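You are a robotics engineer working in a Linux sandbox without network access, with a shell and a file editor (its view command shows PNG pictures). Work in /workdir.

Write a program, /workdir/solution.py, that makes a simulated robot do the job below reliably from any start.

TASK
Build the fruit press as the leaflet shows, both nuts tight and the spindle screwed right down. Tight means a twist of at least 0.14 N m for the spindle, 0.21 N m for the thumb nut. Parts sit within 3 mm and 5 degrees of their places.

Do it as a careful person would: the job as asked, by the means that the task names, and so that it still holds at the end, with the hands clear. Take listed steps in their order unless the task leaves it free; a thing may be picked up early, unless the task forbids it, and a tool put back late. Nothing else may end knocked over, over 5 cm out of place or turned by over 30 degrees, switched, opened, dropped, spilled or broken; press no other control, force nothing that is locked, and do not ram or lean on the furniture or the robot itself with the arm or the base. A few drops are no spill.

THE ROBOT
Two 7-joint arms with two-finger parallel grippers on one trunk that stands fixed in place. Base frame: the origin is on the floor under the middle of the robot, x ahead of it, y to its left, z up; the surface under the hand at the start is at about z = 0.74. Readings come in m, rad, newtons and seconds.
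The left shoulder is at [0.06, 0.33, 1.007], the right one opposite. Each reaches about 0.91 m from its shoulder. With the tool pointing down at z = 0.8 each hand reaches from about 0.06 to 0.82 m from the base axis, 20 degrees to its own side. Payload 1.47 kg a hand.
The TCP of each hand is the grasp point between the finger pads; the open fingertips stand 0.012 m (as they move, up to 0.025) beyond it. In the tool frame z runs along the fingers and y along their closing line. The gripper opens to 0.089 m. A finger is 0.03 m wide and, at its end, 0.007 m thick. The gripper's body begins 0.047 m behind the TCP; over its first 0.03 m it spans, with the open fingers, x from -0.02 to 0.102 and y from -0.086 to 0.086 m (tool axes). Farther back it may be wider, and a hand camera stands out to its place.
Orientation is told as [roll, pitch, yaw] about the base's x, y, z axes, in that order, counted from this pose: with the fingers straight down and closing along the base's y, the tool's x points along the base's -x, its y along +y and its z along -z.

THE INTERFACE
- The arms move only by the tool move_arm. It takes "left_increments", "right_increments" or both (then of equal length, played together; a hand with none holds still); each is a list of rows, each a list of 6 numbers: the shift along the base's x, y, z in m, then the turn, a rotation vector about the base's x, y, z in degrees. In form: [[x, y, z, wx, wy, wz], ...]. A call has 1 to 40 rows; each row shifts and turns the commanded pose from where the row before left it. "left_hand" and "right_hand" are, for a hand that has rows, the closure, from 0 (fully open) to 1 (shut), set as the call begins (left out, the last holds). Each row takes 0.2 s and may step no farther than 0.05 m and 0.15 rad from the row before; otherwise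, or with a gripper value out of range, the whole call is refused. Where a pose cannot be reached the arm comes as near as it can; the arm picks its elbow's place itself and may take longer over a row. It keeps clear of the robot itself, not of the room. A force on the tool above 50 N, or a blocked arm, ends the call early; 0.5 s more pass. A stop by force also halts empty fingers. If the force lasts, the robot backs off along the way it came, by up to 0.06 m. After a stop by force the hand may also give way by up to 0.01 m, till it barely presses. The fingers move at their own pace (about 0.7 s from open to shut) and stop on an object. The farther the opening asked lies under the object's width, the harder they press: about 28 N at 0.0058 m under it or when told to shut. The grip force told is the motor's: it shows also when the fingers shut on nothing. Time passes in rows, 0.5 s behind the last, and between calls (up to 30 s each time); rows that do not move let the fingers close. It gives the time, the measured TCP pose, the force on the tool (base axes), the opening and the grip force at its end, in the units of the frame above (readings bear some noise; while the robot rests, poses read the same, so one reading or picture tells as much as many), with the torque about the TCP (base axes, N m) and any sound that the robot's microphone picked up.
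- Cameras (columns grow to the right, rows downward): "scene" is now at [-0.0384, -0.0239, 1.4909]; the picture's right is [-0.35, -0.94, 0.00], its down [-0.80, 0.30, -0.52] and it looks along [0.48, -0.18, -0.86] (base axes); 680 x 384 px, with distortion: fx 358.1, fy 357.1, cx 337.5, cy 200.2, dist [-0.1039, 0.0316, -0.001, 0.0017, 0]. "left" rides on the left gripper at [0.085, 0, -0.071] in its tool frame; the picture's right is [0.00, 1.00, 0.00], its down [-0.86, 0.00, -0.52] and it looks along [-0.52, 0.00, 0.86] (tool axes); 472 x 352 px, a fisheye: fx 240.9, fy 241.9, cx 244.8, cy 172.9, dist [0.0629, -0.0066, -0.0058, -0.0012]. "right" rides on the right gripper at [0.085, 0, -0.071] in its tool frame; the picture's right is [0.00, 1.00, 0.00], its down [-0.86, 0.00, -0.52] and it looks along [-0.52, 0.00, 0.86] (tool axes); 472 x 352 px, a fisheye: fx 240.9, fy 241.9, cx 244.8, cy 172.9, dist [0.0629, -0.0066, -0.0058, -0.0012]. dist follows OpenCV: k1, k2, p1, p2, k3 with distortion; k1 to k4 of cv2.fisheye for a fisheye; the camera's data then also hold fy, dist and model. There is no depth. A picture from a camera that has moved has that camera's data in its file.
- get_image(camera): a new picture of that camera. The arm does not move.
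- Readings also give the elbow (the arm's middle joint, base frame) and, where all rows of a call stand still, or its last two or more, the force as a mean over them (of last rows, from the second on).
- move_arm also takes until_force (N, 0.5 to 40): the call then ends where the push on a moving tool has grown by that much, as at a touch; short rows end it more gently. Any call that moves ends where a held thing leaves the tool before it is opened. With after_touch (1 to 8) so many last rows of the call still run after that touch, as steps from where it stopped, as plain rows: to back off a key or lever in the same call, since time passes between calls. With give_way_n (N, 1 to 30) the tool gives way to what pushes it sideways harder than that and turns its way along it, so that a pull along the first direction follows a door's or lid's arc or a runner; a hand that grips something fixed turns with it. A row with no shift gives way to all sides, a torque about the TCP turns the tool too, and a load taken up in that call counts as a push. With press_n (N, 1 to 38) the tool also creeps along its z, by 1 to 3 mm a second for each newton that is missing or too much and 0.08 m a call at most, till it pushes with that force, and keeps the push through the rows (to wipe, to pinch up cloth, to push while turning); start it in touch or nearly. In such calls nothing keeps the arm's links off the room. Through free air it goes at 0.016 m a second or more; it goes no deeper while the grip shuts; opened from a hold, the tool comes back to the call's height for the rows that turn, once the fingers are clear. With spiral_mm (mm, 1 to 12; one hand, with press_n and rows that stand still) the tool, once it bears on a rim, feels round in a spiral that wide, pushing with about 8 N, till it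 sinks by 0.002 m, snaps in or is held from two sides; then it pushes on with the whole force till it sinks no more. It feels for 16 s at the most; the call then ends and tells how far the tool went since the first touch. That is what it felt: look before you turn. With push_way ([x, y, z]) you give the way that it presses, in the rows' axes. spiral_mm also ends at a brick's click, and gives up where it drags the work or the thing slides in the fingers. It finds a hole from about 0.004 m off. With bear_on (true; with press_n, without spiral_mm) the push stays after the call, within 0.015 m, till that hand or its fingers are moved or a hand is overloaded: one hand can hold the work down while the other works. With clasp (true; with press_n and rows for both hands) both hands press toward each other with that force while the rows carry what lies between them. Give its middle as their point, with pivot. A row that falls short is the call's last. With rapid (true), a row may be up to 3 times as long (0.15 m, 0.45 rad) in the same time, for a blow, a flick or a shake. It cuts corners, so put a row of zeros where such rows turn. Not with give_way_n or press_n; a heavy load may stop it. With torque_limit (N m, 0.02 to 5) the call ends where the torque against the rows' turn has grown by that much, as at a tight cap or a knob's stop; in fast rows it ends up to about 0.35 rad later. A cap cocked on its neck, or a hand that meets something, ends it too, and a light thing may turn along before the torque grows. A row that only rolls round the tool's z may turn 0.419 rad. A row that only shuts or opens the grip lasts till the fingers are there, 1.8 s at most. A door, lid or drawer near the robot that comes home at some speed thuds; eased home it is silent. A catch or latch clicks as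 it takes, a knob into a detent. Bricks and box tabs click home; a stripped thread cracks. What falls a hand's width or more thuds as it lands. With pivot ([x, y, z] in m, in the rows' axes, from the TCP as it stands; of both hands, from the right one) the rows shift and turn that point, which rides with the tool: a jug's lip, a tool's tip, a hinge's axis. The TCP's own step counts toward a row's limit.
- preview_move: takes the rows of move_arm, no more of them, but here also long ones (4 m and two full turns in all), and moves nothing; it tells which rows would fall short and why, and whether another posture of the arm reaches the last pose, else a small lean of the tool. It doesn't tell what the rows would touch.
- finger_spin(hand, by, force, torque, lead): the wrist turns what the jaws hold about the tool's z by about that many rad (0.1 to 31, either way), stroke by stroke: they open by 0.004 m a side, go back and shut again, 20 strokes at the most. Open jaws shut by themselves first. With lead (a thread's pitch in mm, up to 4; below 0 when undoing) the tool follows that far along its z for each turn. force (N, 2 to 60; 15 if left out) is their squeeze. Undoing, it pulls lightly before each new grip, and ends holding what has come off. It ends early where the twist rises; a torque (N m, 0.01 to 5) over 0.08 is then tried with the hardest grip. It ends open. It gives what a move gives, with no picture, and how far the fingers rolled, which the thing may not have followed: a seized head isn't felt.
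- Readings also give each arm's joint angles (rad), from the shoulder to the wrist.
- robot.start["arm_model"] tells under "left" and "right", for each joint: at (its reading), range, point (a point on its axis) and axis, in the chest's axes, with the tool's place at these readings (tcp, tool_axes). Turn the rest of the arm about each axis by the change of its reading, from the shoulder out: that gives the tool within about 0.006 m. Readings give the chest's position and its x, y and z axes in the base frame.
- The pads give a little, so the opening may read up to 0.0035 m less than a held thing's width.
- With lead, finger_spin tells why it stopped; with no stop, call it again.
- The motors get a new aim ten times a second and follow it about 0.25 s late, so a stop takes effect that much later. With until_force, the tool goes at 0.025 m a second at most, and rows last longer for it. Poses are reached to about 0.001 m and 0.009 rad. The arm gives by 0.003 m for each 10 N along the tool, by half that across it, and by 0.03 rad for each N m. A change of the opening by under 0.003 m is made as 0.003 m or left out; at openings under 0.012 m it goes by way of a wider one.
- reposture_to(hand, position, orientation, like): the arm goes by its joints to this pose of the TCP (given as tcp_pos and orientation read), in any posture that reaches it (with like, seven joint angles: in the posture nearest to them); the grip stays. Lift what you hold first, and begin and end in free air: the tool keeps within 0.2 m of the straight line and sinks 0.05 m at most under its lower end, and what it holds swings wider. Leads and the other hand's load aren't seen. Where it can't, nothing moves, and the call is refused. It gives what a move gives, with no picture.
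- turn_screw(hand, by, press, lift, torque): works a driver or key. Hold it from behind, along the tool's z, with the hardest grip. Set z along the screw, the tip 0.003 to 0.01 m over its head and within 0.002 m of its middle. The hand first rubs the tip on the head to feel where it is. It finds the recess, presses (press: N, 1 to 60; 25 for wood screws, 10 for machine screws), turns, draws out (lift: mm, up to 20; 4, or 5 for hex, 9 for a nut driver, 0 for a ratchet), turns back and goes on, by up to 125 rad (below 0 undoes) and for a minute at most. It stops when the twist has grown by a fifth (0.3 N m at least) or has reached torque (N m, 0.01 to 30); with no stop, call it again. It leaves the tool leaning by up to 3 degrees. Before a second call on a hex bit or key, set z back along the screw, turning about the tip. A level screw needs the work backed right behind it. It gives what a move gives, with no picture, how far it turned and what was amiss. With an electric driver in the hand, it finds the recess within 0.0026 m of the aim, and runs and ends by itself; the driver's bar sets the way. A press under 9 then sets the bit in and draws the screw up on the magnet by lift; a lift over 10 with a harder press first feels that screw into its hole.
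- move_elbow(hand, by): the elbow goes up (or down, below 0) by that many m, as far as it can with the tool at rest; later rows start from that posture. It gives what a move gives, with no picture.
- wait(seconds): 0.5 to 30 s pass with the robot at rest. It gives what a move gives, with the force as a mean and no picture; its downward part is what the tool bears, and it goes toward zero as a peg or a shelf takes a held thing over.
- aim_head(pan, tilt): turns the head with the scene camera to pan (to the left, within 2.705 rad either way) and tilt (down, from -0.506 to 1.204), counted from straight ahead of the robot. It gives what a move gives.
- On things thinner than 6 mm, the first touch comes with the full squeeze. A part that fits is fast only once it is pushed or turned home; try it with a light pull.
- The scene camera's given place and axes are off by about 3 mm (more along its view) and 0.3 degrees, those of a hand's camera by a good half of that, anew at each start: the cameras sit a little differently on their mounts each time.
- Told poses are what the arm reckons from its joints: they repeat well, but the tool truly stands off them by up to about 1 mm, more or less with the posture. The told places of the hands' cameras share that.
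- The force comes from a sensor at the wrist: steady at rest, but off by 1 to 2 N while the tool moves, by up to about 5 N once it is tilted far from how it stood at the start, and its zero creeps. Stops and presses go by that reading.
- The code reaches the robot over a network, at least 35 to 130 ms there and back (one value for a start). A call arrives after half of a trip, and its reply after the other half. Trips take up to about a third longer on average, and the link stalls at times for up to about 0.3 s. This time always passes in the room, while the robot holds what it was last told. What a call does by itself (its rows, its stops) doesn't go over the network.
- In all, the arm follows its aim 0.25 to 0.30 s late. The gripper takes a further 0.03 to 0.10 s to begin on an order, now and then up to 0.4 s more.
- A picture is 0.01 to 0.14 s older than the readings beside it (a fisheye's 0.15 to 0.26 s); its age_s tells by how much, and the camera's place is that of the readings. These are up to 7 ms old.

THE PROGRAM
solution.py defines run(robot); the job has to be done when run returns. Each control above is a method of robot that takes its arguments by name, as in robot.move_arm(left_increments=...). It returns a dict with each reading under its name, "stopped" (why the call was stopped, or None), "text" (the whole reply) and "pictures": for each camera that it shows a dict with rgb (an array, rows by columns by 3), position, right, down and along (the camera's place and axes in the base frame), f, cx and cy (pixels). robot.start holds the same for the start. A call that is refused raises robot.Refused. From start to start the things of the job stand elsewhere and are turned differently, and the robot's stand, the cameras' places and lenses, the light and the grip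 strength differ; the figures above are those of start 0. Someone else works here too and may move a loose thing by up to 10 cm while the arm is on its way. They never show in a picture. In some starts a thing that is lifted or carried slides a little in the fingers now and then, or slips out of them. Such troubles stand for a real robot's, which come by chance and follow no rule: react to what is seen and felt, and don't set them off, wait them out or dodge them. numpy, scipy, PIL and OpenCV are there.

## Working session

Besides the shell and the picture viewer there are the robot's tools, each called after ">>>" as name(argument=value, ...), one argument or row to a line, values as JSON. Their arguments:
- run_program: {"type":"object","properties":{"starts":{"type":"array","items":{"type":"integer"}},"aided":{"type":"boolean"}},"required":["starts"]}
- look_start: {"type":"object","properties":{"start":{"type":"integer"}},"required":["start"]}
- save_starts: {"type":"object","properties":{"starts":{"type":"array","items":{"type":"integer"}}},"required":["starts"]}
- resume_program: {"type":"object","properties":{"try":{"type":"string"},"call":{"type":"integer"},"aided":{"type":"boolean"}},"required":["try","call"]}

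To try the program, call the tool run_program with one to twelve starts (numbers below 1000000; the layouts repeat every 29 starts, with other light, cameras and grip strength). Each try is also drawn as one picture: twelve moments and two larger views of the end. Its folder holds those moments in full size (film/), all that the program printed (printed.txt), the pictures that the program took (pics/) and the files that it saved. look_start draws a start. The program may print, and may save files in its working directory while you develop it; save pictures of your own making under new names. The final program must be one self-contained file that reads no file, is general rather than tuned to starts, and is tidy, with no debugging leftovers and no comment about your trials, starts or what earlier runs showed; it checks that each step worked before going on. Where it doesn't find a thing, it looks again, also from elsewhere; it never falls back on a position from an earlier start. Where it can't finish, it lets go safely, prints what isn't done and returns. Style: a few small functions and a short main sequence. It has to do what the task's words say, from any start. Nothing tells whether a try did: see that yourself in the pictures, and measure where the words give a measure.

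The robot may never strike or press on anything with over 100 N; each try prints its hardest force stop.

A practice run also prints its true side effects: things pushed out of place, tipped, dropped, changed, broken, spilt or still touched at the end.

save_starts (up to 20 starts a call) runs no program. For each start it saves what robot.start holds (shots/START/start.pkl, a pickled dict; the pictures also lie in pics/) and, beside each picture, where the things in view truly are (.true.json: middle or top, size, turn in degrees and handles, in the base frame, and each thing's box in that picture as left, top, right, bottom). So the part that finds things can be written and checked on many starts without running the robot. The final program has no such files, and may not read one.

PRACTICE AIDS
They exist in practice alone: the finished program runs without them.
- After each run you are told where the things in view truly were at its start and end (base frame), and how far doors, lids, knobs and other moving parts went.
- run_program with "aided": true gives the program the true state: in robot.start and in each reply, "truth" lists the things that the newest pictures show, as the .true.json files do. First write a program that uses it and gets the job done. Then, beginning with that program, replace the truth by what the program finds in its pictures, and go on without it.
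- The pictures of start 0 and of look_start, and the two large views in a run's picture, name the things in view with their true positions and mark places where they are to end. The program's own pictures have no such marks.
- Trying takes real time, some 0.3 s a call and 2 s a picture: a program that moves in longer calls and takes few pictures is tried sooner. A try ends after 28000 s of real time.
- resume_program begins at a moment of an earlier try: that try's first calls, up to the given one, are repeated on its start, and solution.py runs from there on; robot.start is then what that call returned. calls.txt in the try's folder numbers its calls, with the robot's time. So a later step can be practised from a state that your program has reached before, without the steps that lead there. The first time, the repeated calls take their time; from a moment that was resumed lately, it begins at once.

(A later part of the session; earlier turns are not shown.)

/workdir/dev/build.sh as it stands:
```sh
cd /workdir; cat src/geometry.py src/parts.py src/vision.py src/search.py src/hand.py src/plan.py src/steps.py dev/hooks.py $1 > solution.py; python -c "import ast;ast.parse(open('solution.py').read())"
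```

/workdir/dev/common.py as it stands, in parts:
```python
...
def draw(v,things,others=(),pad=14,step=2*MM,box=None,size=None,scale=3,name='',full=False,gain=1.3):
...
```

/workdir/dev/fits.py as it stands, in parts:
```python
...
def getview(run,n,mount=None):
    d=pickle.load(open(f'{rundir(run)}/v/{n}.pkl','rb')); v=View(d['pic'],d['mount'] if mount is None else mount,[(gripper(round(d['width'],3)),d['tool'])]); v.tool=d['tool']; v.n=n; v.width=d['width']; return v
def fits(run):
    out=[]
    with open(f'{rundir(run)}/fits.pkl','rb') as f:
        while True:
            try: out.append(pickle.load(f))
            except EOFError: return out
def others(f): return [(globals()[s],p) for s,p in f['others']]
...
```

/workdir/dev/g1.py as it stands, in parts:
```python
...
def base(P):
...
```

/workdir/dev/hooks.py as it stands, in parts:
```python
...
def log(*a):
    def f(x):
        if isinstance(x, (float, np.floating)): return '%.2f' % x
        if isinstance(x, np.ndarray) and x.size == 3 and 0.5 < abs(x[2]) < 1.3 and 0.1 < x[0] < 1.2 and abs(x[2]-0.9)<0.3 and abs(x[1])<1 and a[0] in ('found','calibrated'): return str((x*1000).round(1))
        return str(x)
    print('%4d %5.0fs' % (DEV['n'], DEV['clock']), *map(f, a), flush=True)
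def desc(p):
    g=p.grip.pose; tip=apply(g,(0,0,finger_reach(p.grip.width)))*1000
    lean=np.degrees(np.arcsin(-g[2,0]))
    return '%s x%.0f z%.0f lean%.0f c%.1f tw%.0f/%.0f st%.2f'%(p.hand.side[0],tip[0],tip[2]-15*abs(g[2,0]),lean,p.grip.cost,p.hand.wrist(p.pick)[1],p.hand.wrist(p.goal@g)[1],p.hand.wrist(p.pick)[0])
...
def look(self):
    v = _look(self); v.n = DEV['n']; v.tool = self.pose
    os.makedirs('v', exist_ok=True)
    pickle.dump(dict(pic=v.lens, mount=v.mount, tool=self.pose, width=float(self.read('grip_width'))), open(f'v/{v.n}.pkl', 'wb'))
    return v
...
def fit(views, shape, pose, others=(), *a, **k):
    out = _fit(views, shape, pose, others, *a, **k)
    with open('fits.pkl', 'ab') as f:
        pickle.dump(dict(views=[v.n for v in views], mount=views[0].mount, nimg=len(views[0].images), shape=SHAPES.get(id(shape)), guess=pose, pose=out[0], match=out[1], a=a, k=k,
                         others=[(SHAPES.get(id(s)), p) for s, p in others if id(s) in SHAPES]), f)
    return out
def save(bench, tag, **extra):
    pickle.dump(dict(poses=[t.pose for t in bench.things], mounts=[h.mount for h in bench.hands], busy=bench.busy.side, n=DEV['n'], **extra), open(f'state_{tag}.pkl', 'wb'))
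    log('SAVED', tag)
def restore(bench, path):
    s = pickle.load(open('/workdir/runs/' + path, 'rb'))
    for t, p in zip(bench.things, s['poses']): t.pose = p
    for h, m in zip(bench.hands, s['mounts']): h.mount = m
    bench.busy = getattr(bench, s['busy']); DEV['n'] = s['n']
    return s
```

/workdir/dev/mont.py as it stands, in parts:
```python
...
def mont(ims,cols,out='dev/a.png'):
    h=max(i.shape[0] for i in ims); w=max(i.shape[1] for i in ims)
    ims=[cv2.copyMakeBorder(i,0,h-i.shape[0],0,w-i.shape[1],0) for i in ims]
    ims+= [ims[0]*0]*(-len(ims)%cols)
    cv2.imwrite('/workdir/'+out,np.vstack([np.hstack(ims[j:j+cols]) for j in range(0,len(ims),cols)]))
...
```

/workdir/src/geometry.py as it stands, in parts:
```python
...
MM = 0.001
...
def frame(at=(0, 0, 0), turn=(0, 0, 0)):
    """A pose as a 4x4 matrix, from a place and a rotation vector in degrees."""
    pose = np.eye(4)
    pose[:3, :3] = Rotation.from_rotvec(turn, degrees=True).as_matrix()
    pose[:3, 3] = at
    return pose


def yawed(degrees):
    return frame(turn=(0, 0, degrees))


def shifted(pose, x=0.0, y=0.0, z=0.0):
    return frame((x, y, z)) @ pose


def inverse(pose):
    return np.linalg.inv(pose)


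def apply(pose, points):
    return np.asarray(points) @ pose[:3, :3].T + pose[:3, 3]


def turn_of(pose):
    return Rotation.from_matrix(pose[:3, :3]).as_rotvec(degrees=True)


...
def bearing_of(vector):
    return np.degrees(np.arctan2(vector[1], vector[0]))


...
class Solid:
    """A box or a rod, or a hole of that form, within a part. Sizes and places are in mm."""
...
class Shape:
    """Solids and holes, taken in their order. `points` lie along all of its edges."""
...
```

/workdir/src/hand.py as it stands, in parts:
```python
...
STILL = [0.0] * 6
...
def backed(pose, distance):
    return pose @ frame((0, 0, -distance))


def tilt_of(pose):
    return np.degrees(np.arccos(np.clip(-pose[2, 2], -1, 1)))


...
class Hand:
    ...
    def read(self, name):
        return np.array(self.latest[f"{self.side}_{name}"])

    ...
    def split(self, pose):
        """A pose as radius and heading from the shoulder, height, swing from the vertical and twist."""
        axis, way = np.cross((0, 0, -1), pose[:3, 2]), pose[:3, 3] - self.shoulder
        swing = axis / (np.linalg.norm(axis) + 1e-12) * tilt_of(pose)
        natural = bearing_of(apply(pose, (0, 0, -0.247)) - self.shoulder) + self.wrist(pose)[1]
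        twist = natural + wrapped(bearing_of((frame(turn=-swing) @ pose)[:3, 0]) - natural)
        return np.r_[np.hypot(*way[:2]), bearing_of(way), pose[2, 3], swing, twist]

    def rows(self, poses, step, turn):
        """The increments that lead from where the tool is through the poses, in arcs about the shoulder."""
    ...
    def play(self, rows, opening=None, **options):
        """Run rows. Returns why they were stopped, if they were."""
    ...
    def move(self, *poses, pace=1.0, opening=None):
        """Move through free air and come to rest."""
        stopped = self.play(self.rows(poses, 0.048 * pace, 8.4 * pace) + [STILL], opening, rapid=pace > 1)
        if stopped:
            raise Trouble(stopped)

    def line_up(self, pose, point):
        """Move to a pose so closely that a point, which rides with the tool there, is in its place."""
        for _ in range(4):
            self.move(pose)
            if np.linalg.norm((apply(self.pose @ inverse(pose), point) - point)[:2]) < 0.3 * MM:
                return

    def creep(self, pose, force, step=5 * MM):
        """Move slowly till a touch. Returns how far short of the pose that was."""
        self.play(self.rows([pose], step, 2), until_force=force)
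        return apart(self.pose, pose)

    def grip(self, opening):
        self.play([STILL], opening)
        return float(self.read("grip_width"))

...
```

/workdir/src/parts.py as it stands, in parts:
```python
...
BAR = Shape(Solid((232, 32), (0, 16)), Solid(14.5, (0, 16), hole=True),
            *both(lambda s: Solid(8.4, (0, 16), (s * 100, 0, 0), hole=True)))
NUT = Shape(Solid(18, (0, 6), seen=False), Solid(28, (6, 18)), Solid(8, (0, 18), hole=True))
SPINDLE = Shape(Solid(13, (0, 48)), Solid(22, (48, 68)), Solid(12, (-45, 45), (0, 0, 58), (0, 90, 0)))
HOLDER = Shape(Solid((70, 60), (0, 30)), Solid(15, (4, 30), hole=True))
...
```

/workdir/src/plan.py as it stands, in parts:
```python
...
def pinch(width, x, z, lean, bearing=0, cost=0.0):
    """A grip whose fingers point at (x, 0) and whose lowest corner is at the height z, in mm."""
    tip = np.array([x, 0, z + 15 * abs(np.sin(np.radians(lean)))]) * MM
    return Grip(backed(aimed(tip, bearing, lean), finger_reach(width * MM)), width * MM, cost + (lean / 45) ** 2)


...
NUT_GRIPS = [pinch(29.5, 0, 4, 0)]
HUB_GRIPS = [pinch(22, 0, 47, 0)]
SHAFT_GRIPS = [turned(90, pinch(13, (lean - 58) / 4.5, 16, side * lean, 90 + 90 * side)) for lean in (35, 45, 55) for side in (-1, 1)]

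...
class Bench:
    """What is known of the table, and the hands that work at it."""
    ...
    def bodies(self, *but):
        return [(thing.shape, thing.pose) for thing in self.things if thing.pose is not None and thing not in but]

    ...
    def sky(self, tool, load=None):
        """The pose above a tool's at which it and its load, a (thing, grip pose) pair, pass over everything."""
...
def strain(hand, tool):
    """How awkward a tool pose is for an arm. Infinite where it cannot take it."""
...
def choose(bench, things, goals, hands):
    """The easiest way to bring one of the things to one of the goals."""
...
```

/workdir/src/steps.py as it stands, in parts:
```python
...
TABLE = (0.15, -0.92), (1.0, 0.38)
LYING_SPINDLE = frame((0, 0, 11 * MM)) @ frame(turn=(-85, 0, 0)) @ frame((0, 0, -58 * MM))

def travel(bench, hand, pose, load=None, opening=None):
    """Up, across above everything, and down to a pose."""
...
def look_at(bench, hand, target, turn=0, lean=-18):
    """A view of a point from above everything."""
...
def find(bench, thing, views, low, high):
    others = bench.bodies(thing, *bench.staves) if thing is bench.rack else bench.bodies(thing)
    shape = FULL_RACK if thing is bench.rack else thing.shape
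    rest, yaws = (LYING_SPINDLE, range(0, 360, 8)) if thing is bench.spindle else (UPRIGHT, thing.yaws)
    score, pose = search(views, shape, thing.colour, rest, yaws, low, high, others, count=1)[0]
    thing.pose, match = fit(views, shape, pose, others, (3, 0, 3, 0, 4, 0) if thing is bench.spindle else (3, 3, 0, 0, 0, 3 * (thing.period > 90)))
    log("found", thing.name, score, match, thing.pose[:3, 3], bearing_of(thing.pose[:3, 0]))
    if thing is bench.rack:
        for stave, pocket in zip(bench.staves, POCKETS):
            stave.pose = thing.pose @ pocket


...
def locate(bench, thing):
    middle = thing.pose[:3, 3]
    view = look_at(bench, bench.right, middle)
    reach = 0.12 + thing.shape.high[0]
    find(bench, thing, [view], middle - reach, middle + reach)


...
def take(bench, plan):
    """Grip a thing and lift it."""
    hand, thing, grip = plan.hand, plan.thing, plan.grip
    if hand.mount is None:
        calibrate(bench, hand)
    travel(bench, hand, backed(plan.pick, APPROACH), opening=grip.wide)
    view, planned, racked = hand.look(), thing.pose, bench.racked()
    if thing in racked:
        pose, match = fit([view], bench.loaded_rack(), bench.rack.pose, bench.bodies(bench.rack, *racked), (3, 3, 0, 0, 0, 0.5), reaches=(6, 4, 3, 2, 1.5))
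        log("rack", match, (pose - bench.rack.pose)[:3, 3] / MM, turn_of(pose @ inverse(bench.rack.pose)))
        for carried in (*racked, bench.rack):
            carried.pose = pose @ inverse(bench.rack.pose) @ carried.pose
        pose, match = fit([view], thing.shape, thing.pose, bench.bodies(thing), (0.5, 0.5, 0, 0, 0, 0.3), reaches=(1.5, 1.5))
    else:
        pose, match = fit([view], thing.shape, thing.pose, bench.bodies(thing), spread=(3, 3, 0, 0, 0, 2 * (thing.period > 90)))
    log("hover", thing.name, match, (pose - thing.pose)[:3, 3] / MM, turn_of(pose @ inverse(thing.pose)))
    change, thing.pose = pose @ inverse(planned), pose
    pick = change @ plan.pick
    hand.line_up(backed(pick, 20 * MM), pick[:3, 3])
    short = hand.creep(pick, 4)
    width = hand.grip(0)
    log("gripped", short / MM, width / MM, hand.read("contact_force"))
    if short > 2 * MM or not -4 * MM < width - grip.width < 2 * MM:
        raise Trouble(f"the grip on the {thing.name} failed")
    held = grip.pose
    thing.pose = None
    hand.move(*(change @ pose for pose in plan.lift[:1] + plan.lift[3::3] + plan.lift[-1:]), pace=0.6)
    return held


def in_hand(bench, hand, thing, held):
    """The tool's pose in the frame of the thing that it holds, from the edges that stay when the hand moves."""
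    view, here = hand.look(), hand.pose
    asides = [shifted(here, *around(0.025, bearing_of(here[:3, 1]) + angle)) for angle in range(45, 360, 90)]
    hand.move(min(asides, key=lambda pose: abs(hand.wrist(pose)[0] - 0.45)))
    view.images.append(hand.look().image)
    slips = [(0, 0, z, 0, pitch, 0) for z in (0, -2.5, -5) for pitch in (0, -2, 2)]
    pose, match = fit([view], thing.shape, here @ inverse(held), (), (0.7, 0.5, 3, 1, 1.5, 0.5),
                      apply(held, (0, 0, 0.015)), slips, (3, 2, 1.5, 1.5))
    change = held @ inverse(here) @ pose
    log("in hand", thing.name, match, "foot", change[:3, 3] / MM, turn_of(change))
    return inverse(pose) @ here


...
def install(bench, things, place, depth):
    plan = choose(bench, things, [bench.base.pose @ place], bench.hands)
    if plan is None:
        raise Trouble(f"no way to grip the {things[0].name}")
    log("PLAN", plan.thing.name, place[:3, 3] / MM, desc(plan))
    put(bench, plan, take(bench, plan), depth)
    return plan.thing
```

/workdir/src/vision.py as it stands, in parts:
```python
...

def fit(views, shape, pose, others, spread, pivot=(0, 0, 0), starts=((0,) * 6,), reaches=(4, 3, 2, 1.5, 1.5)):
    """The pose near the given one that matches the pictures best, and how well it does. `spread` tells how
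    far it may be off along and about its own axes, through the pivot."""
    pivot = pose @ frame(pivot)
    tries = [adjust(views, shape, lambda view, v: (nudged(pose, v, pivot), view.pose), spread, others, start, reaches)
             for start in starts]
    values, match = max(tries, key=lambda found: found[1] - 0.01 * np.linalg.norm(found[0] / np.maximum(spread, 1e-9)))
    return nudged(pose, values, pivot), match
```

```bash
cd /workdir && tail -6 runs/016_start0/trace.txt | cut -c1-700;  python - <<'EOF'
import sys; sys.path.insert(0,'/workdir/dev')
from fits import *
ims=[draw(getview('016',n),[],size=480,box=(160,130,330,290),gain=1.8,name=str(n)) for n in (99,104,106)]
mont(ims,3)
EOF
```

```text
102 163.8 move_arm {'right_increments': 4, 'until_force': 4} -> [0.4145, -0.2206, 0.9758] F[0.3, 0.0, 0.2] M[0.02, -0.02, 0.02] w0.0297 q[0.01, -0.351, 0.264, 2.356, 0.096, 1.126, -0.049] stopped in row 4 (right hand): the force on the tool changed by as much as was asked; the commanded pose now lies on the row's line, as far along as the tool got [("right joints allow a turn about the tool's z of", [4.014, -3.142])]
103 228.2 finger_spin {'hand': 'right', 'by': 18.8, 'lead': 2.5, 'torque': 0.3, 'force': 20} -> [0.4149, -0.2202, 0.9686] F[0.2, -0.3, -0.1] M[0.05, 0.02, -0.01] w0.0444 q[-0.806, -0.604, 0.949, 2.335, 0.501, 1.236, 2.712]  [('fingers rolled', 18.797), ('strokes', 7)]
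104 228.2 get_image {'camera': 'right'} -> None FNone MNone wNone qNone  [('taken', '')]
105 288.7 finger_spin {'hand': 'right', 'by': 18.8, 'lead': 2.5, 'torque': 0.3, 'force': 20} -> [0.4144, -0.2203, 0.9649] F[0.4, -0.1, -0.1] M[0.02, 0.05, -0.01] w0.0444 q[-1.028, -0.812, 1.063, 2.321, 0.714, 1.37, 3.06]  [('fingers rolled', 16.232), ('strokes', 6)]
106 288.7 get_image {'camera': 'right'} -> None FNone MNone wNone qNone  [('taken', '')]
107 290.8 move_arm {'right_increments': 16, 'rapid': True, 'right_hand': 0.0} -> [0.3389, -0.2761, 1.0025] F[0.0, -0.1, -0.2] M[0.02, 0.01, -0.01] w0.0888 q[-2.073, -2.019, 0.431, 2.388, 1.091, 2.621, 3.063]  [('right hand out of reach, approached as far as the arm can', 'row 6 (row 6: joint 2, 7 at its end (1 is at the shoulder); short by 0.008 m and 0.087 rad)'), ("right joints allow a turn about the tool's z of", [0.0, -6.283])]
```

View /workdir/dev/a.png

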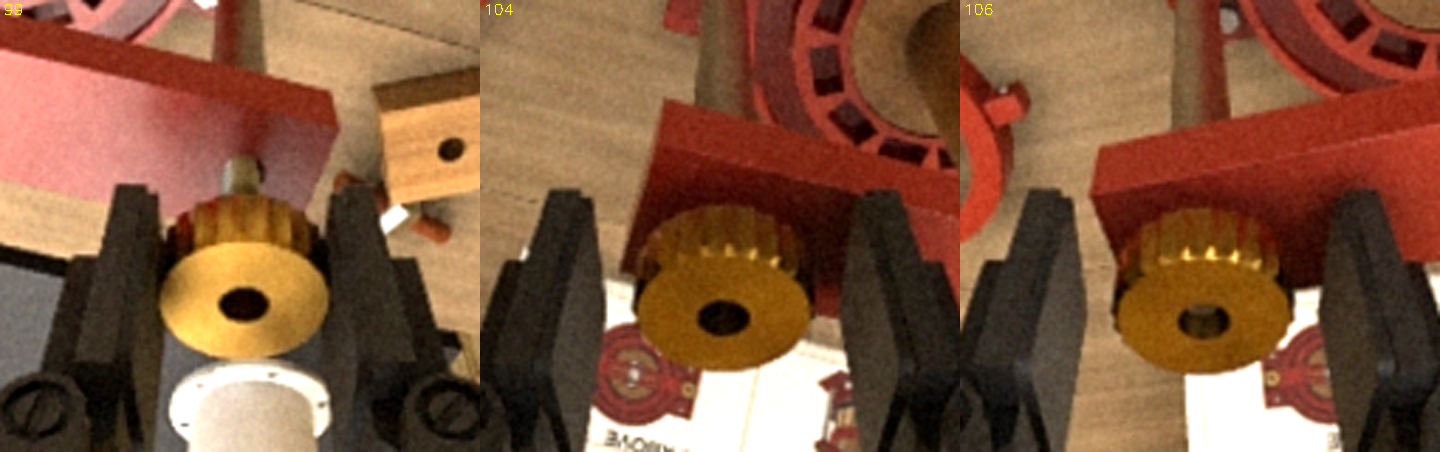

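```bash
cd /workdir && cat > dev/e4.py <<'EOF'
def Z(z,a=0,x=0,y=0): return frame((x*MM,y*MM,z*MM),(0,0,a))
def show(r,h): log([l for l in r['text'].split('\n') if not l.startswith(('left_','chest','head','clock','right_el','right_joint a','right_tcp','right_ori','right_mean','right_gripper'))])
def run(robot):
    b=Bench(robot)
    restore(b,'009_start0/state_block.pkl'); h=b.right
    sp=b.spindle
    views=[look_at(b,h,sp.pose[:3,3],turn,lean) for turn,lean in ((0,-18),(-80,-25),(80,-25))]
    m=b.holder.pose[:3,3]
    find(b,b.holder,views,m-0.15,m+0.15); find(b,sp,views,m-0.18,m+0.18)
    sp.grips=SHAFT_GRIPS
    plan=choose(b,[sp],[b.holder.pose@Z(18,a) for a in range(0,180,20)],[h]); log('PLAN',desc(plan))
    held=take(b,plan); save(b,'spindle',held=held)
    travel(b,h,b.sky(plan.goal@held,(sp,held)),(sp,held)); held=in_hand(b,h,sp,held)
    travel(b,h,shifted(plan.goal@held,z=0.02),(sp,held))
    seen, match = fit([h.look()], HOLDER, b.holder.pose, [*b.bodies(b.holder), (sp.shape, h.pose @ inverse(held))], (2, 2, 0.5, 0, 0, 1))
    log("holder", match, (seen - b.holder.pose)[:3, 3] / MM)
    home=seen@inverse(b.holder.pose)@plan.goal@held
    h.line_up(shifted(home,z=0.016),(home@inverse(held))[:3,3]); h.creep(home,3,1.5*MM); log('touch',(h.pose-home)[:3,3]/MM,h.read('contact_force')); h.look()
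    h.grip(plan.grip.wide); sp.pose=shifted(plan.goal,z=-0.014); h.move(backed(h.pose,0.05)); h.look()
    views=[look_at(b,h,sp.pose[:3,3],turn,lean) for turn,lean in ((0,-18),(-80,-25))]
    pose,match=fit(views,SPINDLE,sp.pose,b.bodies(sp),(1,1,5,3,3,10),starts=[(0,0,z,0,0,a) for z in (0,6,12) for a in (-10,0,10)]); log('stands',match,(pose-sp.pose)[:3,3]/MM,turn_of(pose@inverse(sp.pose)))
    sp.pose=pose; save(b,'stands')
EOF
python - <<'EOF'
s=open('/workdir/src/steps.py').read()
s=s.replace("spread=(3, 3, 0, 0, 0, 2 * (thing.period > 90)))","(3, 1, 3, 1, 2, 0) if tilt_of(thing.pose) < 135 else (3, 3, 0, 0, 0, 2 * (thing.period > 90)))")
open('/workdir/src/steps.py','w').write(s)
EOF
sh dev/build.sh dev/e4.py
```

```text
(no output)
```

>>> resume_program(
  try="009_start0",
  call=57,
  aided=true,
)

```text
start 0: the program ran to its end; ended at 153 s after 32 calls; force stops 0; side effects: none; picture: runs/017_start0/film.png
truly, at the start (base frame, m): stave middle [0.476, 0.187, 0.801], turned -78.0 degrees; stave middle [0.554, 0.168, 0.801], turned -78.0 degrees; stave middle [0.497, 0.087, 0.801], turned -78.0 degrees; stave middle [0.568, 0.101, 0.801], turned -78.0 degrees; stave middle [0.54, 0.234, 0.801], turned -78.0 degrees; stave middle [0.49, 0.12, 0.801], turned -78.0 degrees; stave middle [0.574, 0.068, 0.801], turned -78.0 degrees; stave middle [0.504, 0.053, 0.801], turned -78.0 degrees; stave middle [0.547, 0.201, 0.801], turned -78.0 degrees; stave middle [0.47, 0.22, 0.801], turned -78.0 degrees; stave middle [0.561, 0.135, 0.801], turned -78.0 degrees; stave middle [0.483, 0.153, 0.801], turned -78.0 degrees; black hoop middle [0.301, 0.11, 0.749], turned -82.0 degrees; red top hoop middle [0.475, -0.402, 0.75],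 turned -84.0 degrees; pressing plate middle [0.332, -0.646, 0.761], turned -139.0 degrees; pressing block middle [0.476, -0.551, 0.806], turned 106.0 degrees
truly, at the end (base frame, m): stave middle [0.476, 0.187, 0.801], turned -78.0 degrees; stave middle [0.554, 0.168, 0.801], turned -78.0 degrees; stave middle [0.497, 0.087, 0.801], turned -78.0 degrees; stave middle [0.568, 0.101, 0.801], turned -78.0 degrees; stave middle [0.54, 0.234, 0.801], turned -78.0 degrees; stave middle [0.49, 0.12, 0.801], turned -78.0 degrees; stave middle [0.574, 0.068, 0.801], turned -78.0 degrees; stave middle [0.504, 0.053, 0.801], turned -78.0 degrees; stave middle [0.547, 0.201, 0.801], turned -78.0 degrees; stave middle [0.47, 0.22, 0.801], turned -78.0 degrees; stave middle [0.561, 0.135, 0.801], turned -78.0 degrees; stave middle [0.483, 0.153, 0.801], turned -78.0 degrees; black hoop middle [0.301, 0.11, 0.749], turned -82.0 degrees; red top hoop middle [0.475, -0.402, 0.75], turned -84.0 degrees; pressing plate middle [0.416, -0.12, 0.795], turned -108.0 degrees; pressing block middle [0.416, -0.12, 0.854], turned 136.0 degrees
  63   116s found holder 1.28 0.79 [ 336.  -357.7  740. ] 117.73
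  63   116s found spindle 0.64 0.66 [ 225.5 -332.7  745.9] -110.46
  63   116s PLAN r x-0 z16 lean-55 c1.5 tw-11/117 st0.26
  65   122s hover spindle 0.49 [ 1.76 -0.67  0.42] [-0.63 -1.7   0.  ]
  70   127s gripped 0.60 13.50 [0.  0.9 1.8]
  71   131s SAVED spindle
  75   136s in hand spindle 0.38 foot [-0.2   0.12 -4.44] [ 0.11  0.39 -0.44]
  77   138s holder 0.72 [ 3.31 -1.14 -0.76]
  81   144s touch [0.22 0.56 7.09] [ 0.1 -0.1 -0.1]
  89   152s stands 0.24 [-0.19 -0.15 -0.16] [ 0.56 -2.13 -2.32]
  89   152s SAVED stands
```

```bash
cd /workdir && python - <<'EOF'
import sys; sys.path.insert(0,'/workdir/dev')
from fits import *
F=fits('017'); ims=[]
for f in F:
    if f['shape']=='SPINDLE' or f['views']==[77]:
        for n in f['views'][:2]:
            v=getview('017',n,f['mount']); ims.append(draw(v,[(globals()[f['shape']],f['pose'])],others(f),size=360,pad=25,step=4*MM,name=f"{n} {f['match']:.2f}",gain=1.5))
ims+=[draw(getview('017',n),[],size=360,box=(150,90,340,280),gain=1.5,name=str(n)) for n in (82,85)]
mont(ims,4)
EOF
```

```text
(no output)
```

View /workdir/dev/a.png

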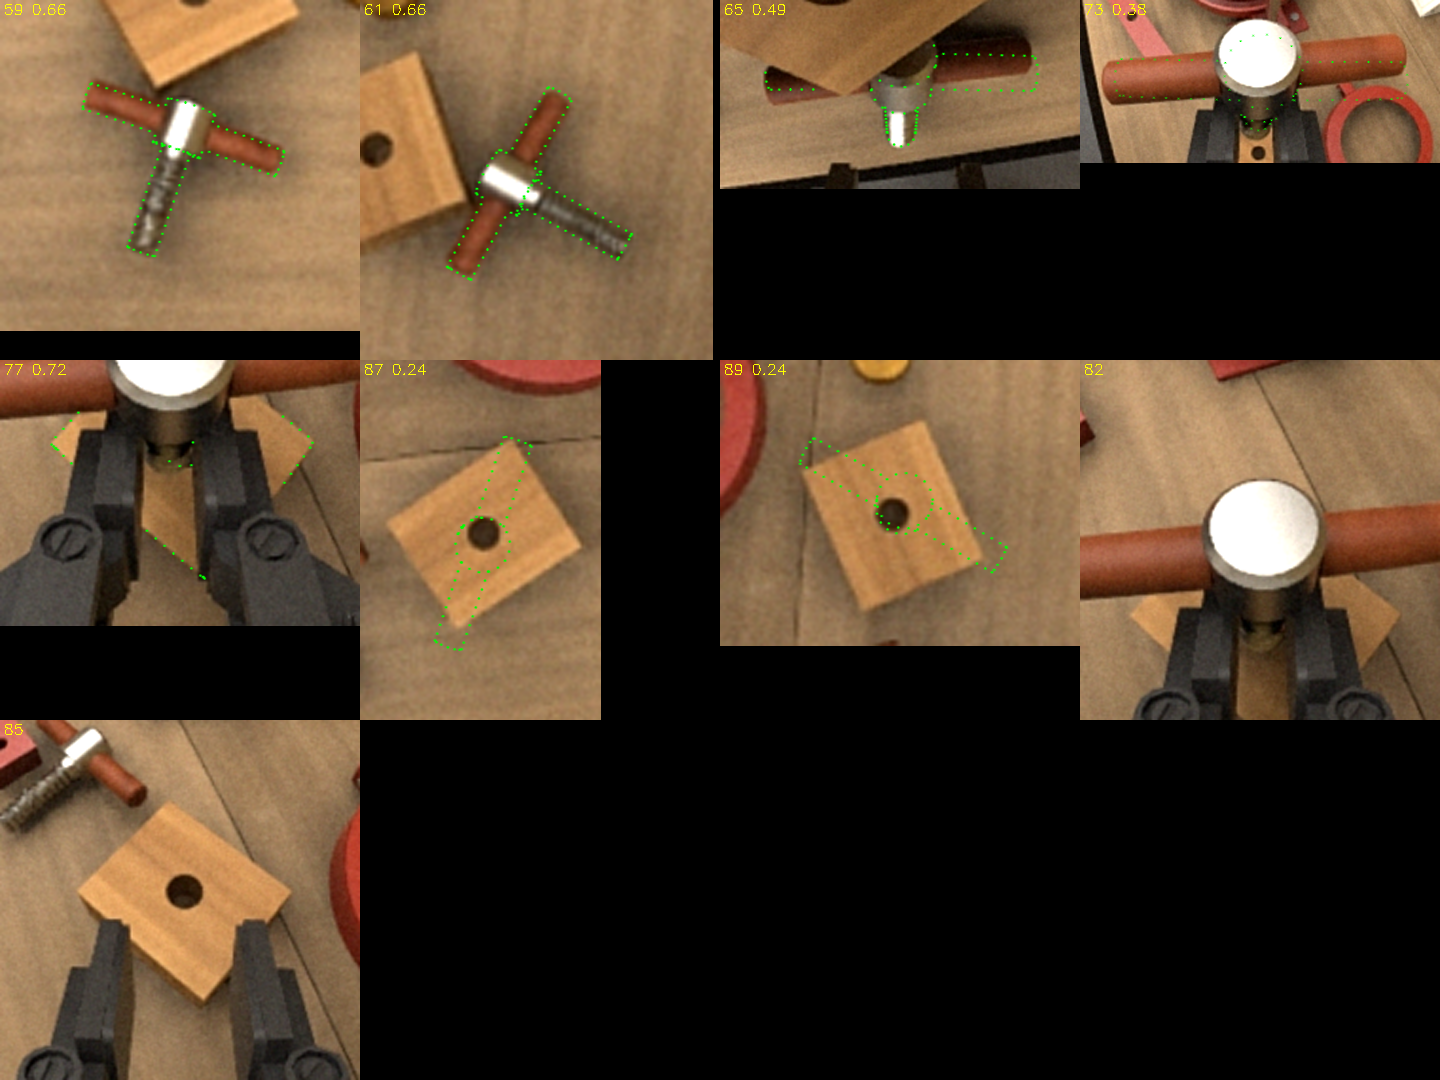

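```bash
cd /workdir && cat > dev/t5.py <<'EOF'
import sys; sys.path.insert(0,'/workdir/dev')
from fits import *
F=fits('017')
f=[f for f in F if f['shape']=='SPINDLE'][0]
views=[getview('017',n,f['mount']) for n in f['views']]
SP=Shape(Solid(12, (0, 48)), Solid(22, (48, 66.5)), Solid(19, (48, 68)), Solid(12, (-45, 45), (0, 0, 58), (0, 90, 0)))
pose,m=fit(views,SP,f['pose'],others(f),(2,2,2,4,4,6),(0,0,0.05))
print(m,pose[:3,3]-(0,0,.74),np.degrees(np.arcsin(pose[2,:3])))
ims=[draw(v,[(SP,pose)],others(f),size=480,pad=10,step=3*MM,gain=1.5) for v in views]
g=[f for f in F if f['shape']=='SPINDLE' and f['nimg']==2][0]
v=getview('017',73,g['mount']); v.images.append(getview('017',75).image)
p2,m=fit([v],SP,g['guess'],(),(1,1,2,1.5,0.5,6),(0,0,0.035),[(0,0,0,0,0,a) for a in (-6,0,6)],(4,3,2,1.5,1.5))
c=inverse(g['guess'])@p2; print(m,c[:3,3]*1000,turn_of(c))
ims.append(draw(v,[(SP,p2)],size=480,pad=10,step=2*MM,gain=1.5,box=(170,110,320,260)))
ims.append(draw(v,[(SP,p2)],size=480,pad=10,step=2*MM,gain=1.5))
mont(ims,3)
EOF
python dev/t5.py
```

```text
0.673817196386356 [ 0.226  -0.333   0.0047] [ -3.8287 -82.9734   5.8831]
0.431432466553127 [-0.2845 -1.3651  1.2411] [-1.2601 -0.2942  4.612 ]
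```

View /workdir/dev/a.png

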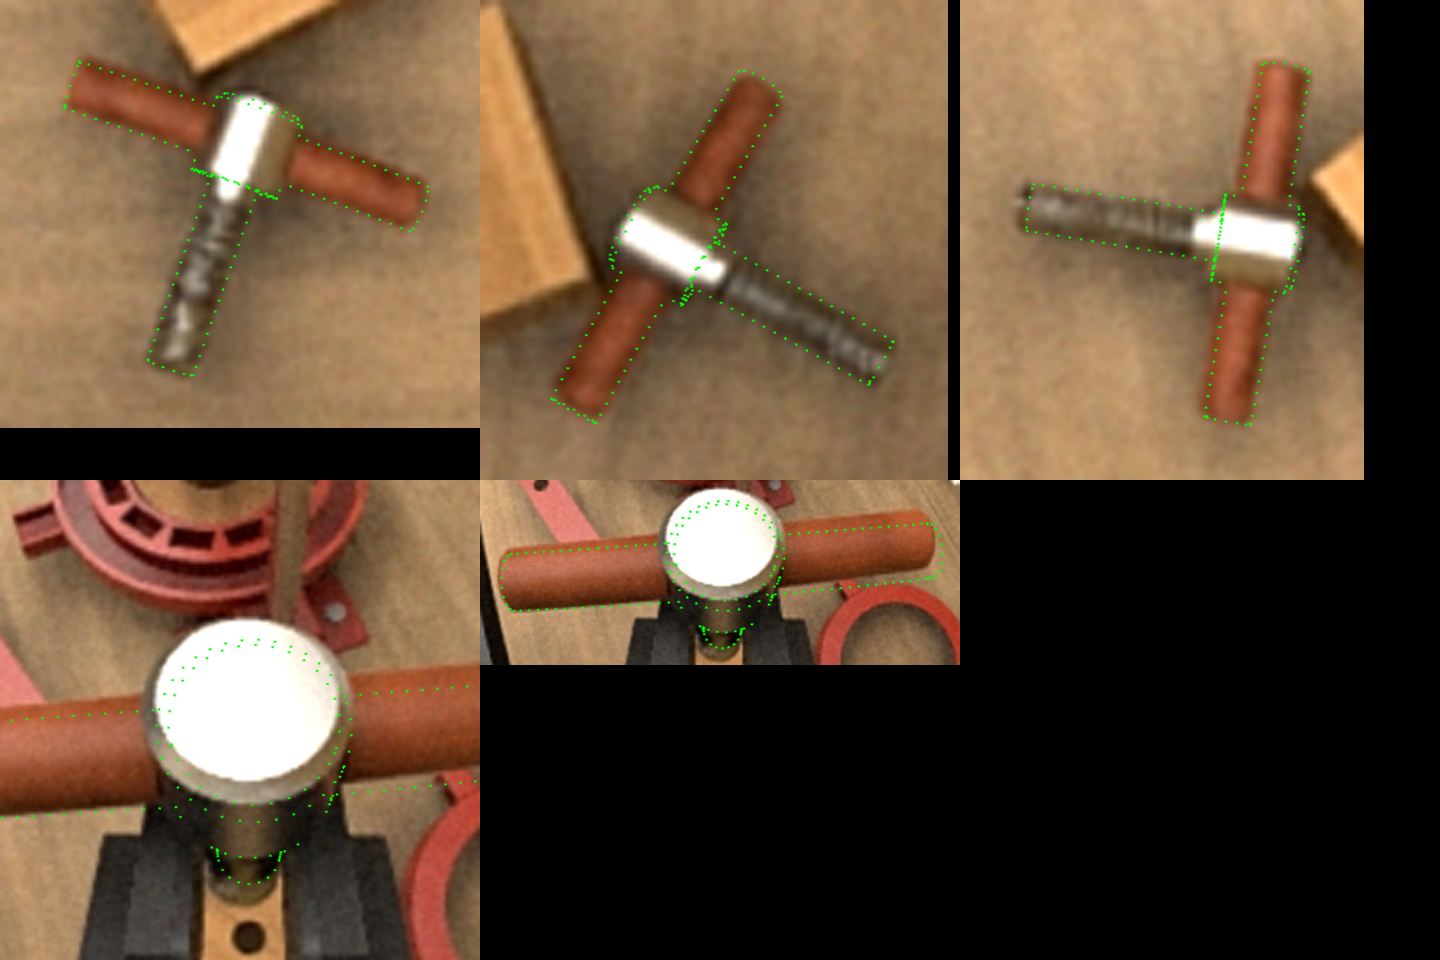

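```bash
cd /workdir && python - <<'EOF'
p=open('src/parts.py').read()
p=p.replace("SPINDLE = Shape(Solid(13, (0, 48)), Solid(22, (48, 68)), Solid(12, (-45, 45), (0, 0, 58), (0, 90, 0)))","SPINDLE = Shape(Solid(12, (0, 48)), Solid(22, (48, 66.5)), Solid(19, (48, 68)), Solid(12, (-45, 45), (0, 0, 58), (0, 90, 0)))")
open('src/parts.py','w').write(p)
v=open('src/vision.py').read()
v=v.replace("pivot=(0, 0, 0), starts","pivot=np.eye(4), starts").replace("along and about its own axes, through the pivot.","along and about the axes of the pivot, a frame within the shape.").replace("pivot = pose @ frame(pivot)","pivot = pose @ pivot")
open('src/vision.py','w').write(v)
s=open('src/steps.py').read()
i=s.index("    slips = "); j=s.index("    change = held @")
s=s[:i]+'''    pads = frame(apply(held, (0, 0, 0.015)), (0, 0, bearing_of(held[:3, 1]) - 90))
    slips = [(0, 0, z, 0, pitch, 0) for z in (0, -2.5, -5) for pitch in (0, -2, 2, -4.5, 4.5)]
    pose, match = fit([view], thing.shape, here @ inverse(held), (), (1, 0.5, 3, 1, 2.5, 1), pads, slips, (4, 3, 2, 1.5, 1.5))
'''+s[j:]
open('src/steps.py','w').write(s)
EOF
cat > dev/t5.py <<'EOF'
import sys; sys.path.insert(0,'/workdir/dev')
from fits import *
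F=fits('017')
g=[f for f in F if f['shape']=='SPINDLE' and f['nimg']==2][0]
v=getview('017',73,g['mount']); v.images.append(getview('017',75).image)
guess=g['guess']@yawed(6); held=inverse(guess)@v.tool
pads = frame(apply(held, (0, 0, 0.015)), (0, 0, bearing_of(held[:3, 1]) - 90))
slips = [(0, 0, z, 0, pitch, 0) for z in (0, -2.5, -5) for pitch in (0, -2, 2, -4.5, 4.5)]
t=time.time(); p2,m=fit([v],SPINDLE,guess,(),(1,0.5,3,1,2.5,1),pads,slips,(4,3,2,1.5,1.5)); print(time.time()-t)
c=inverse(guess)@p2; print(m,c[:3,3]*1000,turn_of(c))
ims=[draw(v,[(SPINDLE,p2)],size=480,pad=10,step=2*MM,gain=1.5,box=(170,110,320,260))]
ims.append(draw(v,[(SPINDLE,p2)],size=700,pad=10,step=2*MM,gain=1.5))
mont(ims,2)
EOF
python dev/t5.py
```

```text
0.19618725776672363
0.5261790874923407 [-1.7562 -5.758   0.8716] [-6.8696  1.2734  0.8153]
```

View /workdir/dev/a.png

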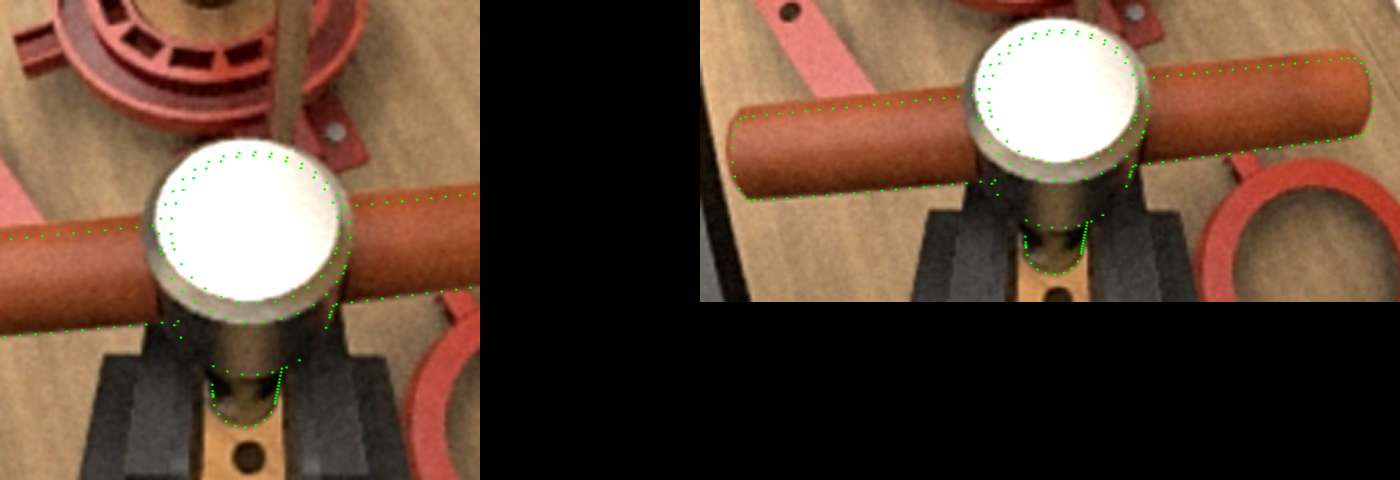

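```bash
cd /workdir && cat > dev/t5.py <<'EOF'
import sys; sys.path.insert(0,'/workdir/dev')
from fits import *
F=fits('017')
f=[f for f in F if f['shape']=='SPINDLE'][0]
views=[getview('017',n,f['mount']) for n in f['views']]
g=[f for f in F if f['shape']=='SPINDLE' and f['nimg']==2][0]
v=getview('017',73,g['mount']); v.images.append(getview('017',75).image)
guess=g['guess']@yawed(6); held=inverse(guess)@v.tool
pads = frame(apply(held, (0, 0, 0.015)), (0, 0, bearing_of(held[:3, 1]) - 90))
slips = [(0, 0, z, 0, pitch, 0) for z in (0, 2.5) for pitch in (0,-4.5, 4.5)]
def mk(D,d,z0,z1,h,L,s,zh,c): return Shape(Solid(s, (0, z0)), Solid(D, (z0+0, z1-c)), Solid(d, (z0, z1)), Solid(h, (-L, L), (0, 0, zh), (0, 90, 0)))
def ev(p):
    SP=mk(*p)
    a=fit(views,SP,f['pose'],others(f),(2,2,2,4,4,6),frame((0,0,0.05)))
    b=fit([v],SP,guess,(),(1,0.5,3,1,2.5,1),pads,slips,(4,3,2,1.5,1.5))
    return a[1]+b[1],a,b,SP
p=np.array([24,21,48,68,13,45,12,58,1.5]); best=ev(p)
for it in range(3):
  for i in range(len(p)):
    for st in (1,-1,.5,-.5):
        q=p.copy(); q[i]+=st; e=ev(q)
        if e[0]>best[0]+0.003: p,best=q,e
  print(p,best[1][1],best[2][1])
_,(p1,m1),(p2,m),SP=best
print(p1[:3,3]-(0,0,.74),np.degrees(np.arcsin(p1[2,:3])))
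c=inverse(guess)@p2; print(m,c[:3,3]*1000,turn_of(c))
ims=[draw(v,[(SP,p2)],size=480,pad=10,step=2*MM,gain=1.5,box=(170,110,320,260))]
ims.append(draw(v,[(SP,p2)],size=480,pad=10,step=2*MM,gain=1.5))
ims.append(draw(views[2],[(SP,p1)],size=480,pad=10,step=2*MM,gain=1.5))
mont(ims,3)
EOF
python dev/t5.py
```

```text
[24.5 20.5 47.5 68.  13.5 45.  12.5 57.5  2. ] 0.7012695247296225 0.8558924725449566
[24.5 20.5 47.5 68.  13.5 45.  13.  57.5  2. ] 0.7102582871598413 0.8538837090079847
[24.5 20.5 47.5 68.  13.5 45.  13.  57.5  2. ] 0.7102582871598413 0.8538837090079847
[ 0.2263 -0.333   0.0046] [ -6.1037 -81.9874   5.1714]
0.8538837090079847 [-1.8934 -5.4681  0.9888] [-7.6176  0.766   0.5019]
```

View /workdir/dev/a.png

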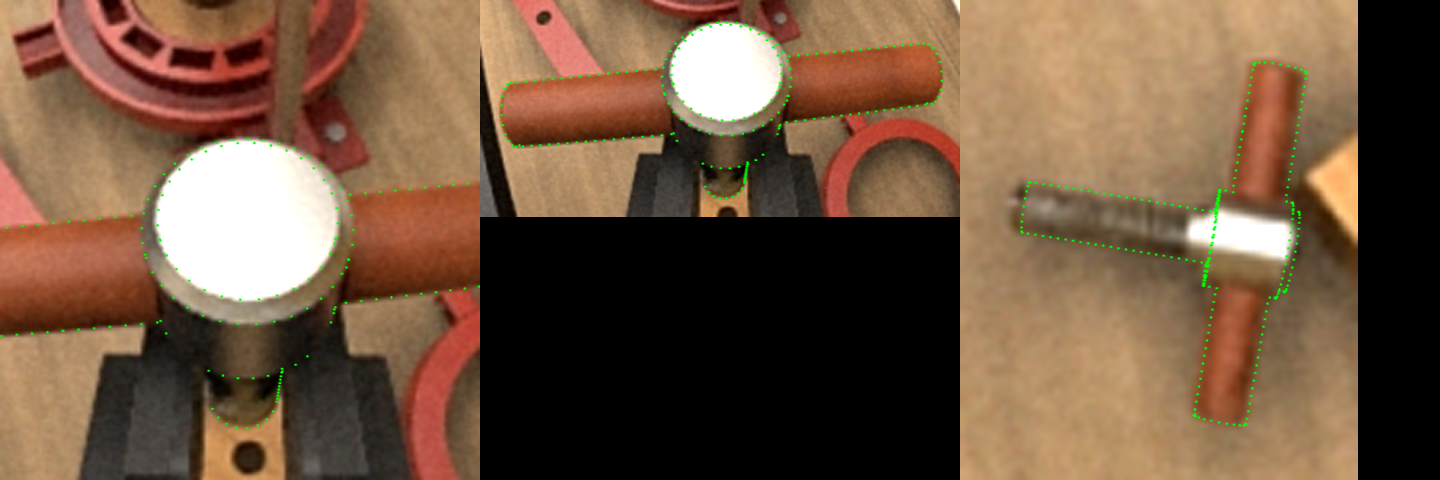

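```bash
cd /workdir && python - <<'EOF'
p=open('src/parts.py').read()
i=p.index("SPINDLE = "); j=p.index("\n",i)
p=p[:i]+"""SPINDLE = Shape(Solid(13.2, (0, 48)), Solid(24.3, (47.5, 66)), Solid(20.5, (47.5, 68)),
                Solid(13.6, (-45, 45), (0, 0, 57.5), (0, 90, 0)))"""+p[j:]
open('src/parts.py','w').write(p)
p=open('src/plan.py').read()
p=p.replace("pinch(13, (lean - 58) / 4.5, 16,","pinch(13.5, (lean - 58) / 4.5, 15.5,").replace("pinch(22, 0, 47, 0)","pinch(24, 0, 47, 0)")
open('src/plan.py','w').write(p)
s=open('src/steps.py').read()
s=s.replace("frame((0, 0, 11 * MM)) @ frame(turn=(-85, 0, 0))","frame((0, 0, 12.5 * MM)) @ frame(turn=(-84, 0, 0))")
s=s.replace("thing.pose, match = fit(views, shape, pose, others, (3, 0, 3, 0, 4, 0) if thing is bench.spindle else (3, 3, 0, 0, 0, 3 * (thing.period > 90)))","thing.pose, match = fit(views, shape, pose, others, (3, 0.5, 3, 1, 4, 5) if thing is bench.spindle else (3, 3, 0, 0, 0, 3 * (thing.period > 90)), frame((shape.low + shape.high) / 2))")
s=s.replace("(3, 1, 3, 1, 2, 0) if","(3, 0.5, 3, 0.5, 2, 2) if")
s=s.replace("for pitch in (0, -2, 2, -4.5, 4.5)]","for pitch in (0, -2, 2, -4.5, 4.5, -8, 8)]")
open('src/steps.py','w').write(s)
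EOF
cat > dev/e4.py <<'EOF'
def Z(z,a=0,x=0,y=0): return frame((x*MM,y*MM,z*MM),(0,0,a))
def show(r,h): log([l for l in r['text'].split('\n') if not l.startswith(('left_','chest','head','clock','right_el','right_joint a','right_tcp','right_ori','right_mean','right_gripper'))])
def run(robot):
    b=Bench(robot)
    restore(b,'009_start0/state_block.pkl'); h=b.right
    locate(b,b.bar); install(b,[b.bar],Z(184,90),0.030); save(b,'bar')
    sp=b.spindle
    views=[look_at(b,h,sp.pose[:3,3],turn,lean) for turn,lean in ((0,-18),(-80,-25),(80,-25))]
    m=b.holder.pose[:3,3]
    find(b,b.holder,views,m-0.15,m+0.15); find(b,sp,views,m-0.18,m+0.18)
    sp.grips=SHAFT_GRIPS
    plan=choose(b,[sp],[b.base.pose@Z(200,a) for a in range(0,180,20)],[h]); log('PLAN',desc(plan))
    held=take(b,plan); h.look(); save(b,'spindle',held=held)
    def measure(held):
        travel(b,h,b.sky(plan.goal@held,(sp,held)),(sp,held)); return in_hand(b,h,sp,held)
    held=measure(held)
    travel(b,h,shifted(plan.goal@held,z=0.012),(sp,held))
    seen, match = fit([h.look()], BAR, b.bar.pose, [*b.bodies(b.bar), (sp.shape, h.pose @ inverse(held))], (2, 2, 0.5, 0, 0, 0.5))
    log("bar", match, (seen - b.bar.pose)[:3, 3] / MM)
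    goal=seen@inverse(b.bar.pose)@plan.goal
    for x,y in ((0,0),(1.5,0),(3,0),(-1.5,0),(-3,0),(0,1.5),(0,3),(0,-1.5),(0,-3),(0,0)):
        home=goal@Z(0,0,x,y)@held
        h.line_up(shifted(home,z=0.004),(home@inverse(held))[:3,3]); h.creep(shifted(home,z=-0.01),3,1.5*MM); log('touch',x,y,(h.pose-home)[:3,3]/MM,h.read('contact_force')); h.look()
    place=h.pose@inverse(held)
    arc=[place@yawed(-a)@held for a in range(10,181,10)]
    log([round(strain(h,p),1) for p in arc])
    arc=list(itertools.takewhile(lambda p: strain(h,p)<np.inf,arc))
    for k in range(0,len(arc),3):
        h.play(h.rows([shifted(p,z=-(k+i+1)*0.1*MM) for i,p in enumerate(arc[k:k+3])],0.02,4)+[STILL]); log('arc',k,((h.pose@inverse(held))-goal)[:3,3]/MM,h.read('contact_force'),h.read('moment'))
    h.look(); sp.pose=h.pose@inverse(held); h.grip(plan.grip.wide); h.move(backed(h.pose,0.05)); h.look()
    views=[look_at(b,h,sp.pose[:3,3],turn,lean) for turn,lean in ((0,-18),(-80,-5),(80,-5))]
    pose,match=fit(views,SPINDLE,sp.pose,b.bodies(sp),(1,1,5,3,3,10),starts=[(0,0,z,0,0,a) for z in (0,-4) for a in (-10,0,10)]); log('stands',match,(pose-goal)[:3,3]/MM,turn_of(pose@inverse(sp.pose)))
    sp.pose=pose; save(b,'stands')
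EOF
sh dev/build.sh dev/e4.py
```

```text
(no output)
```

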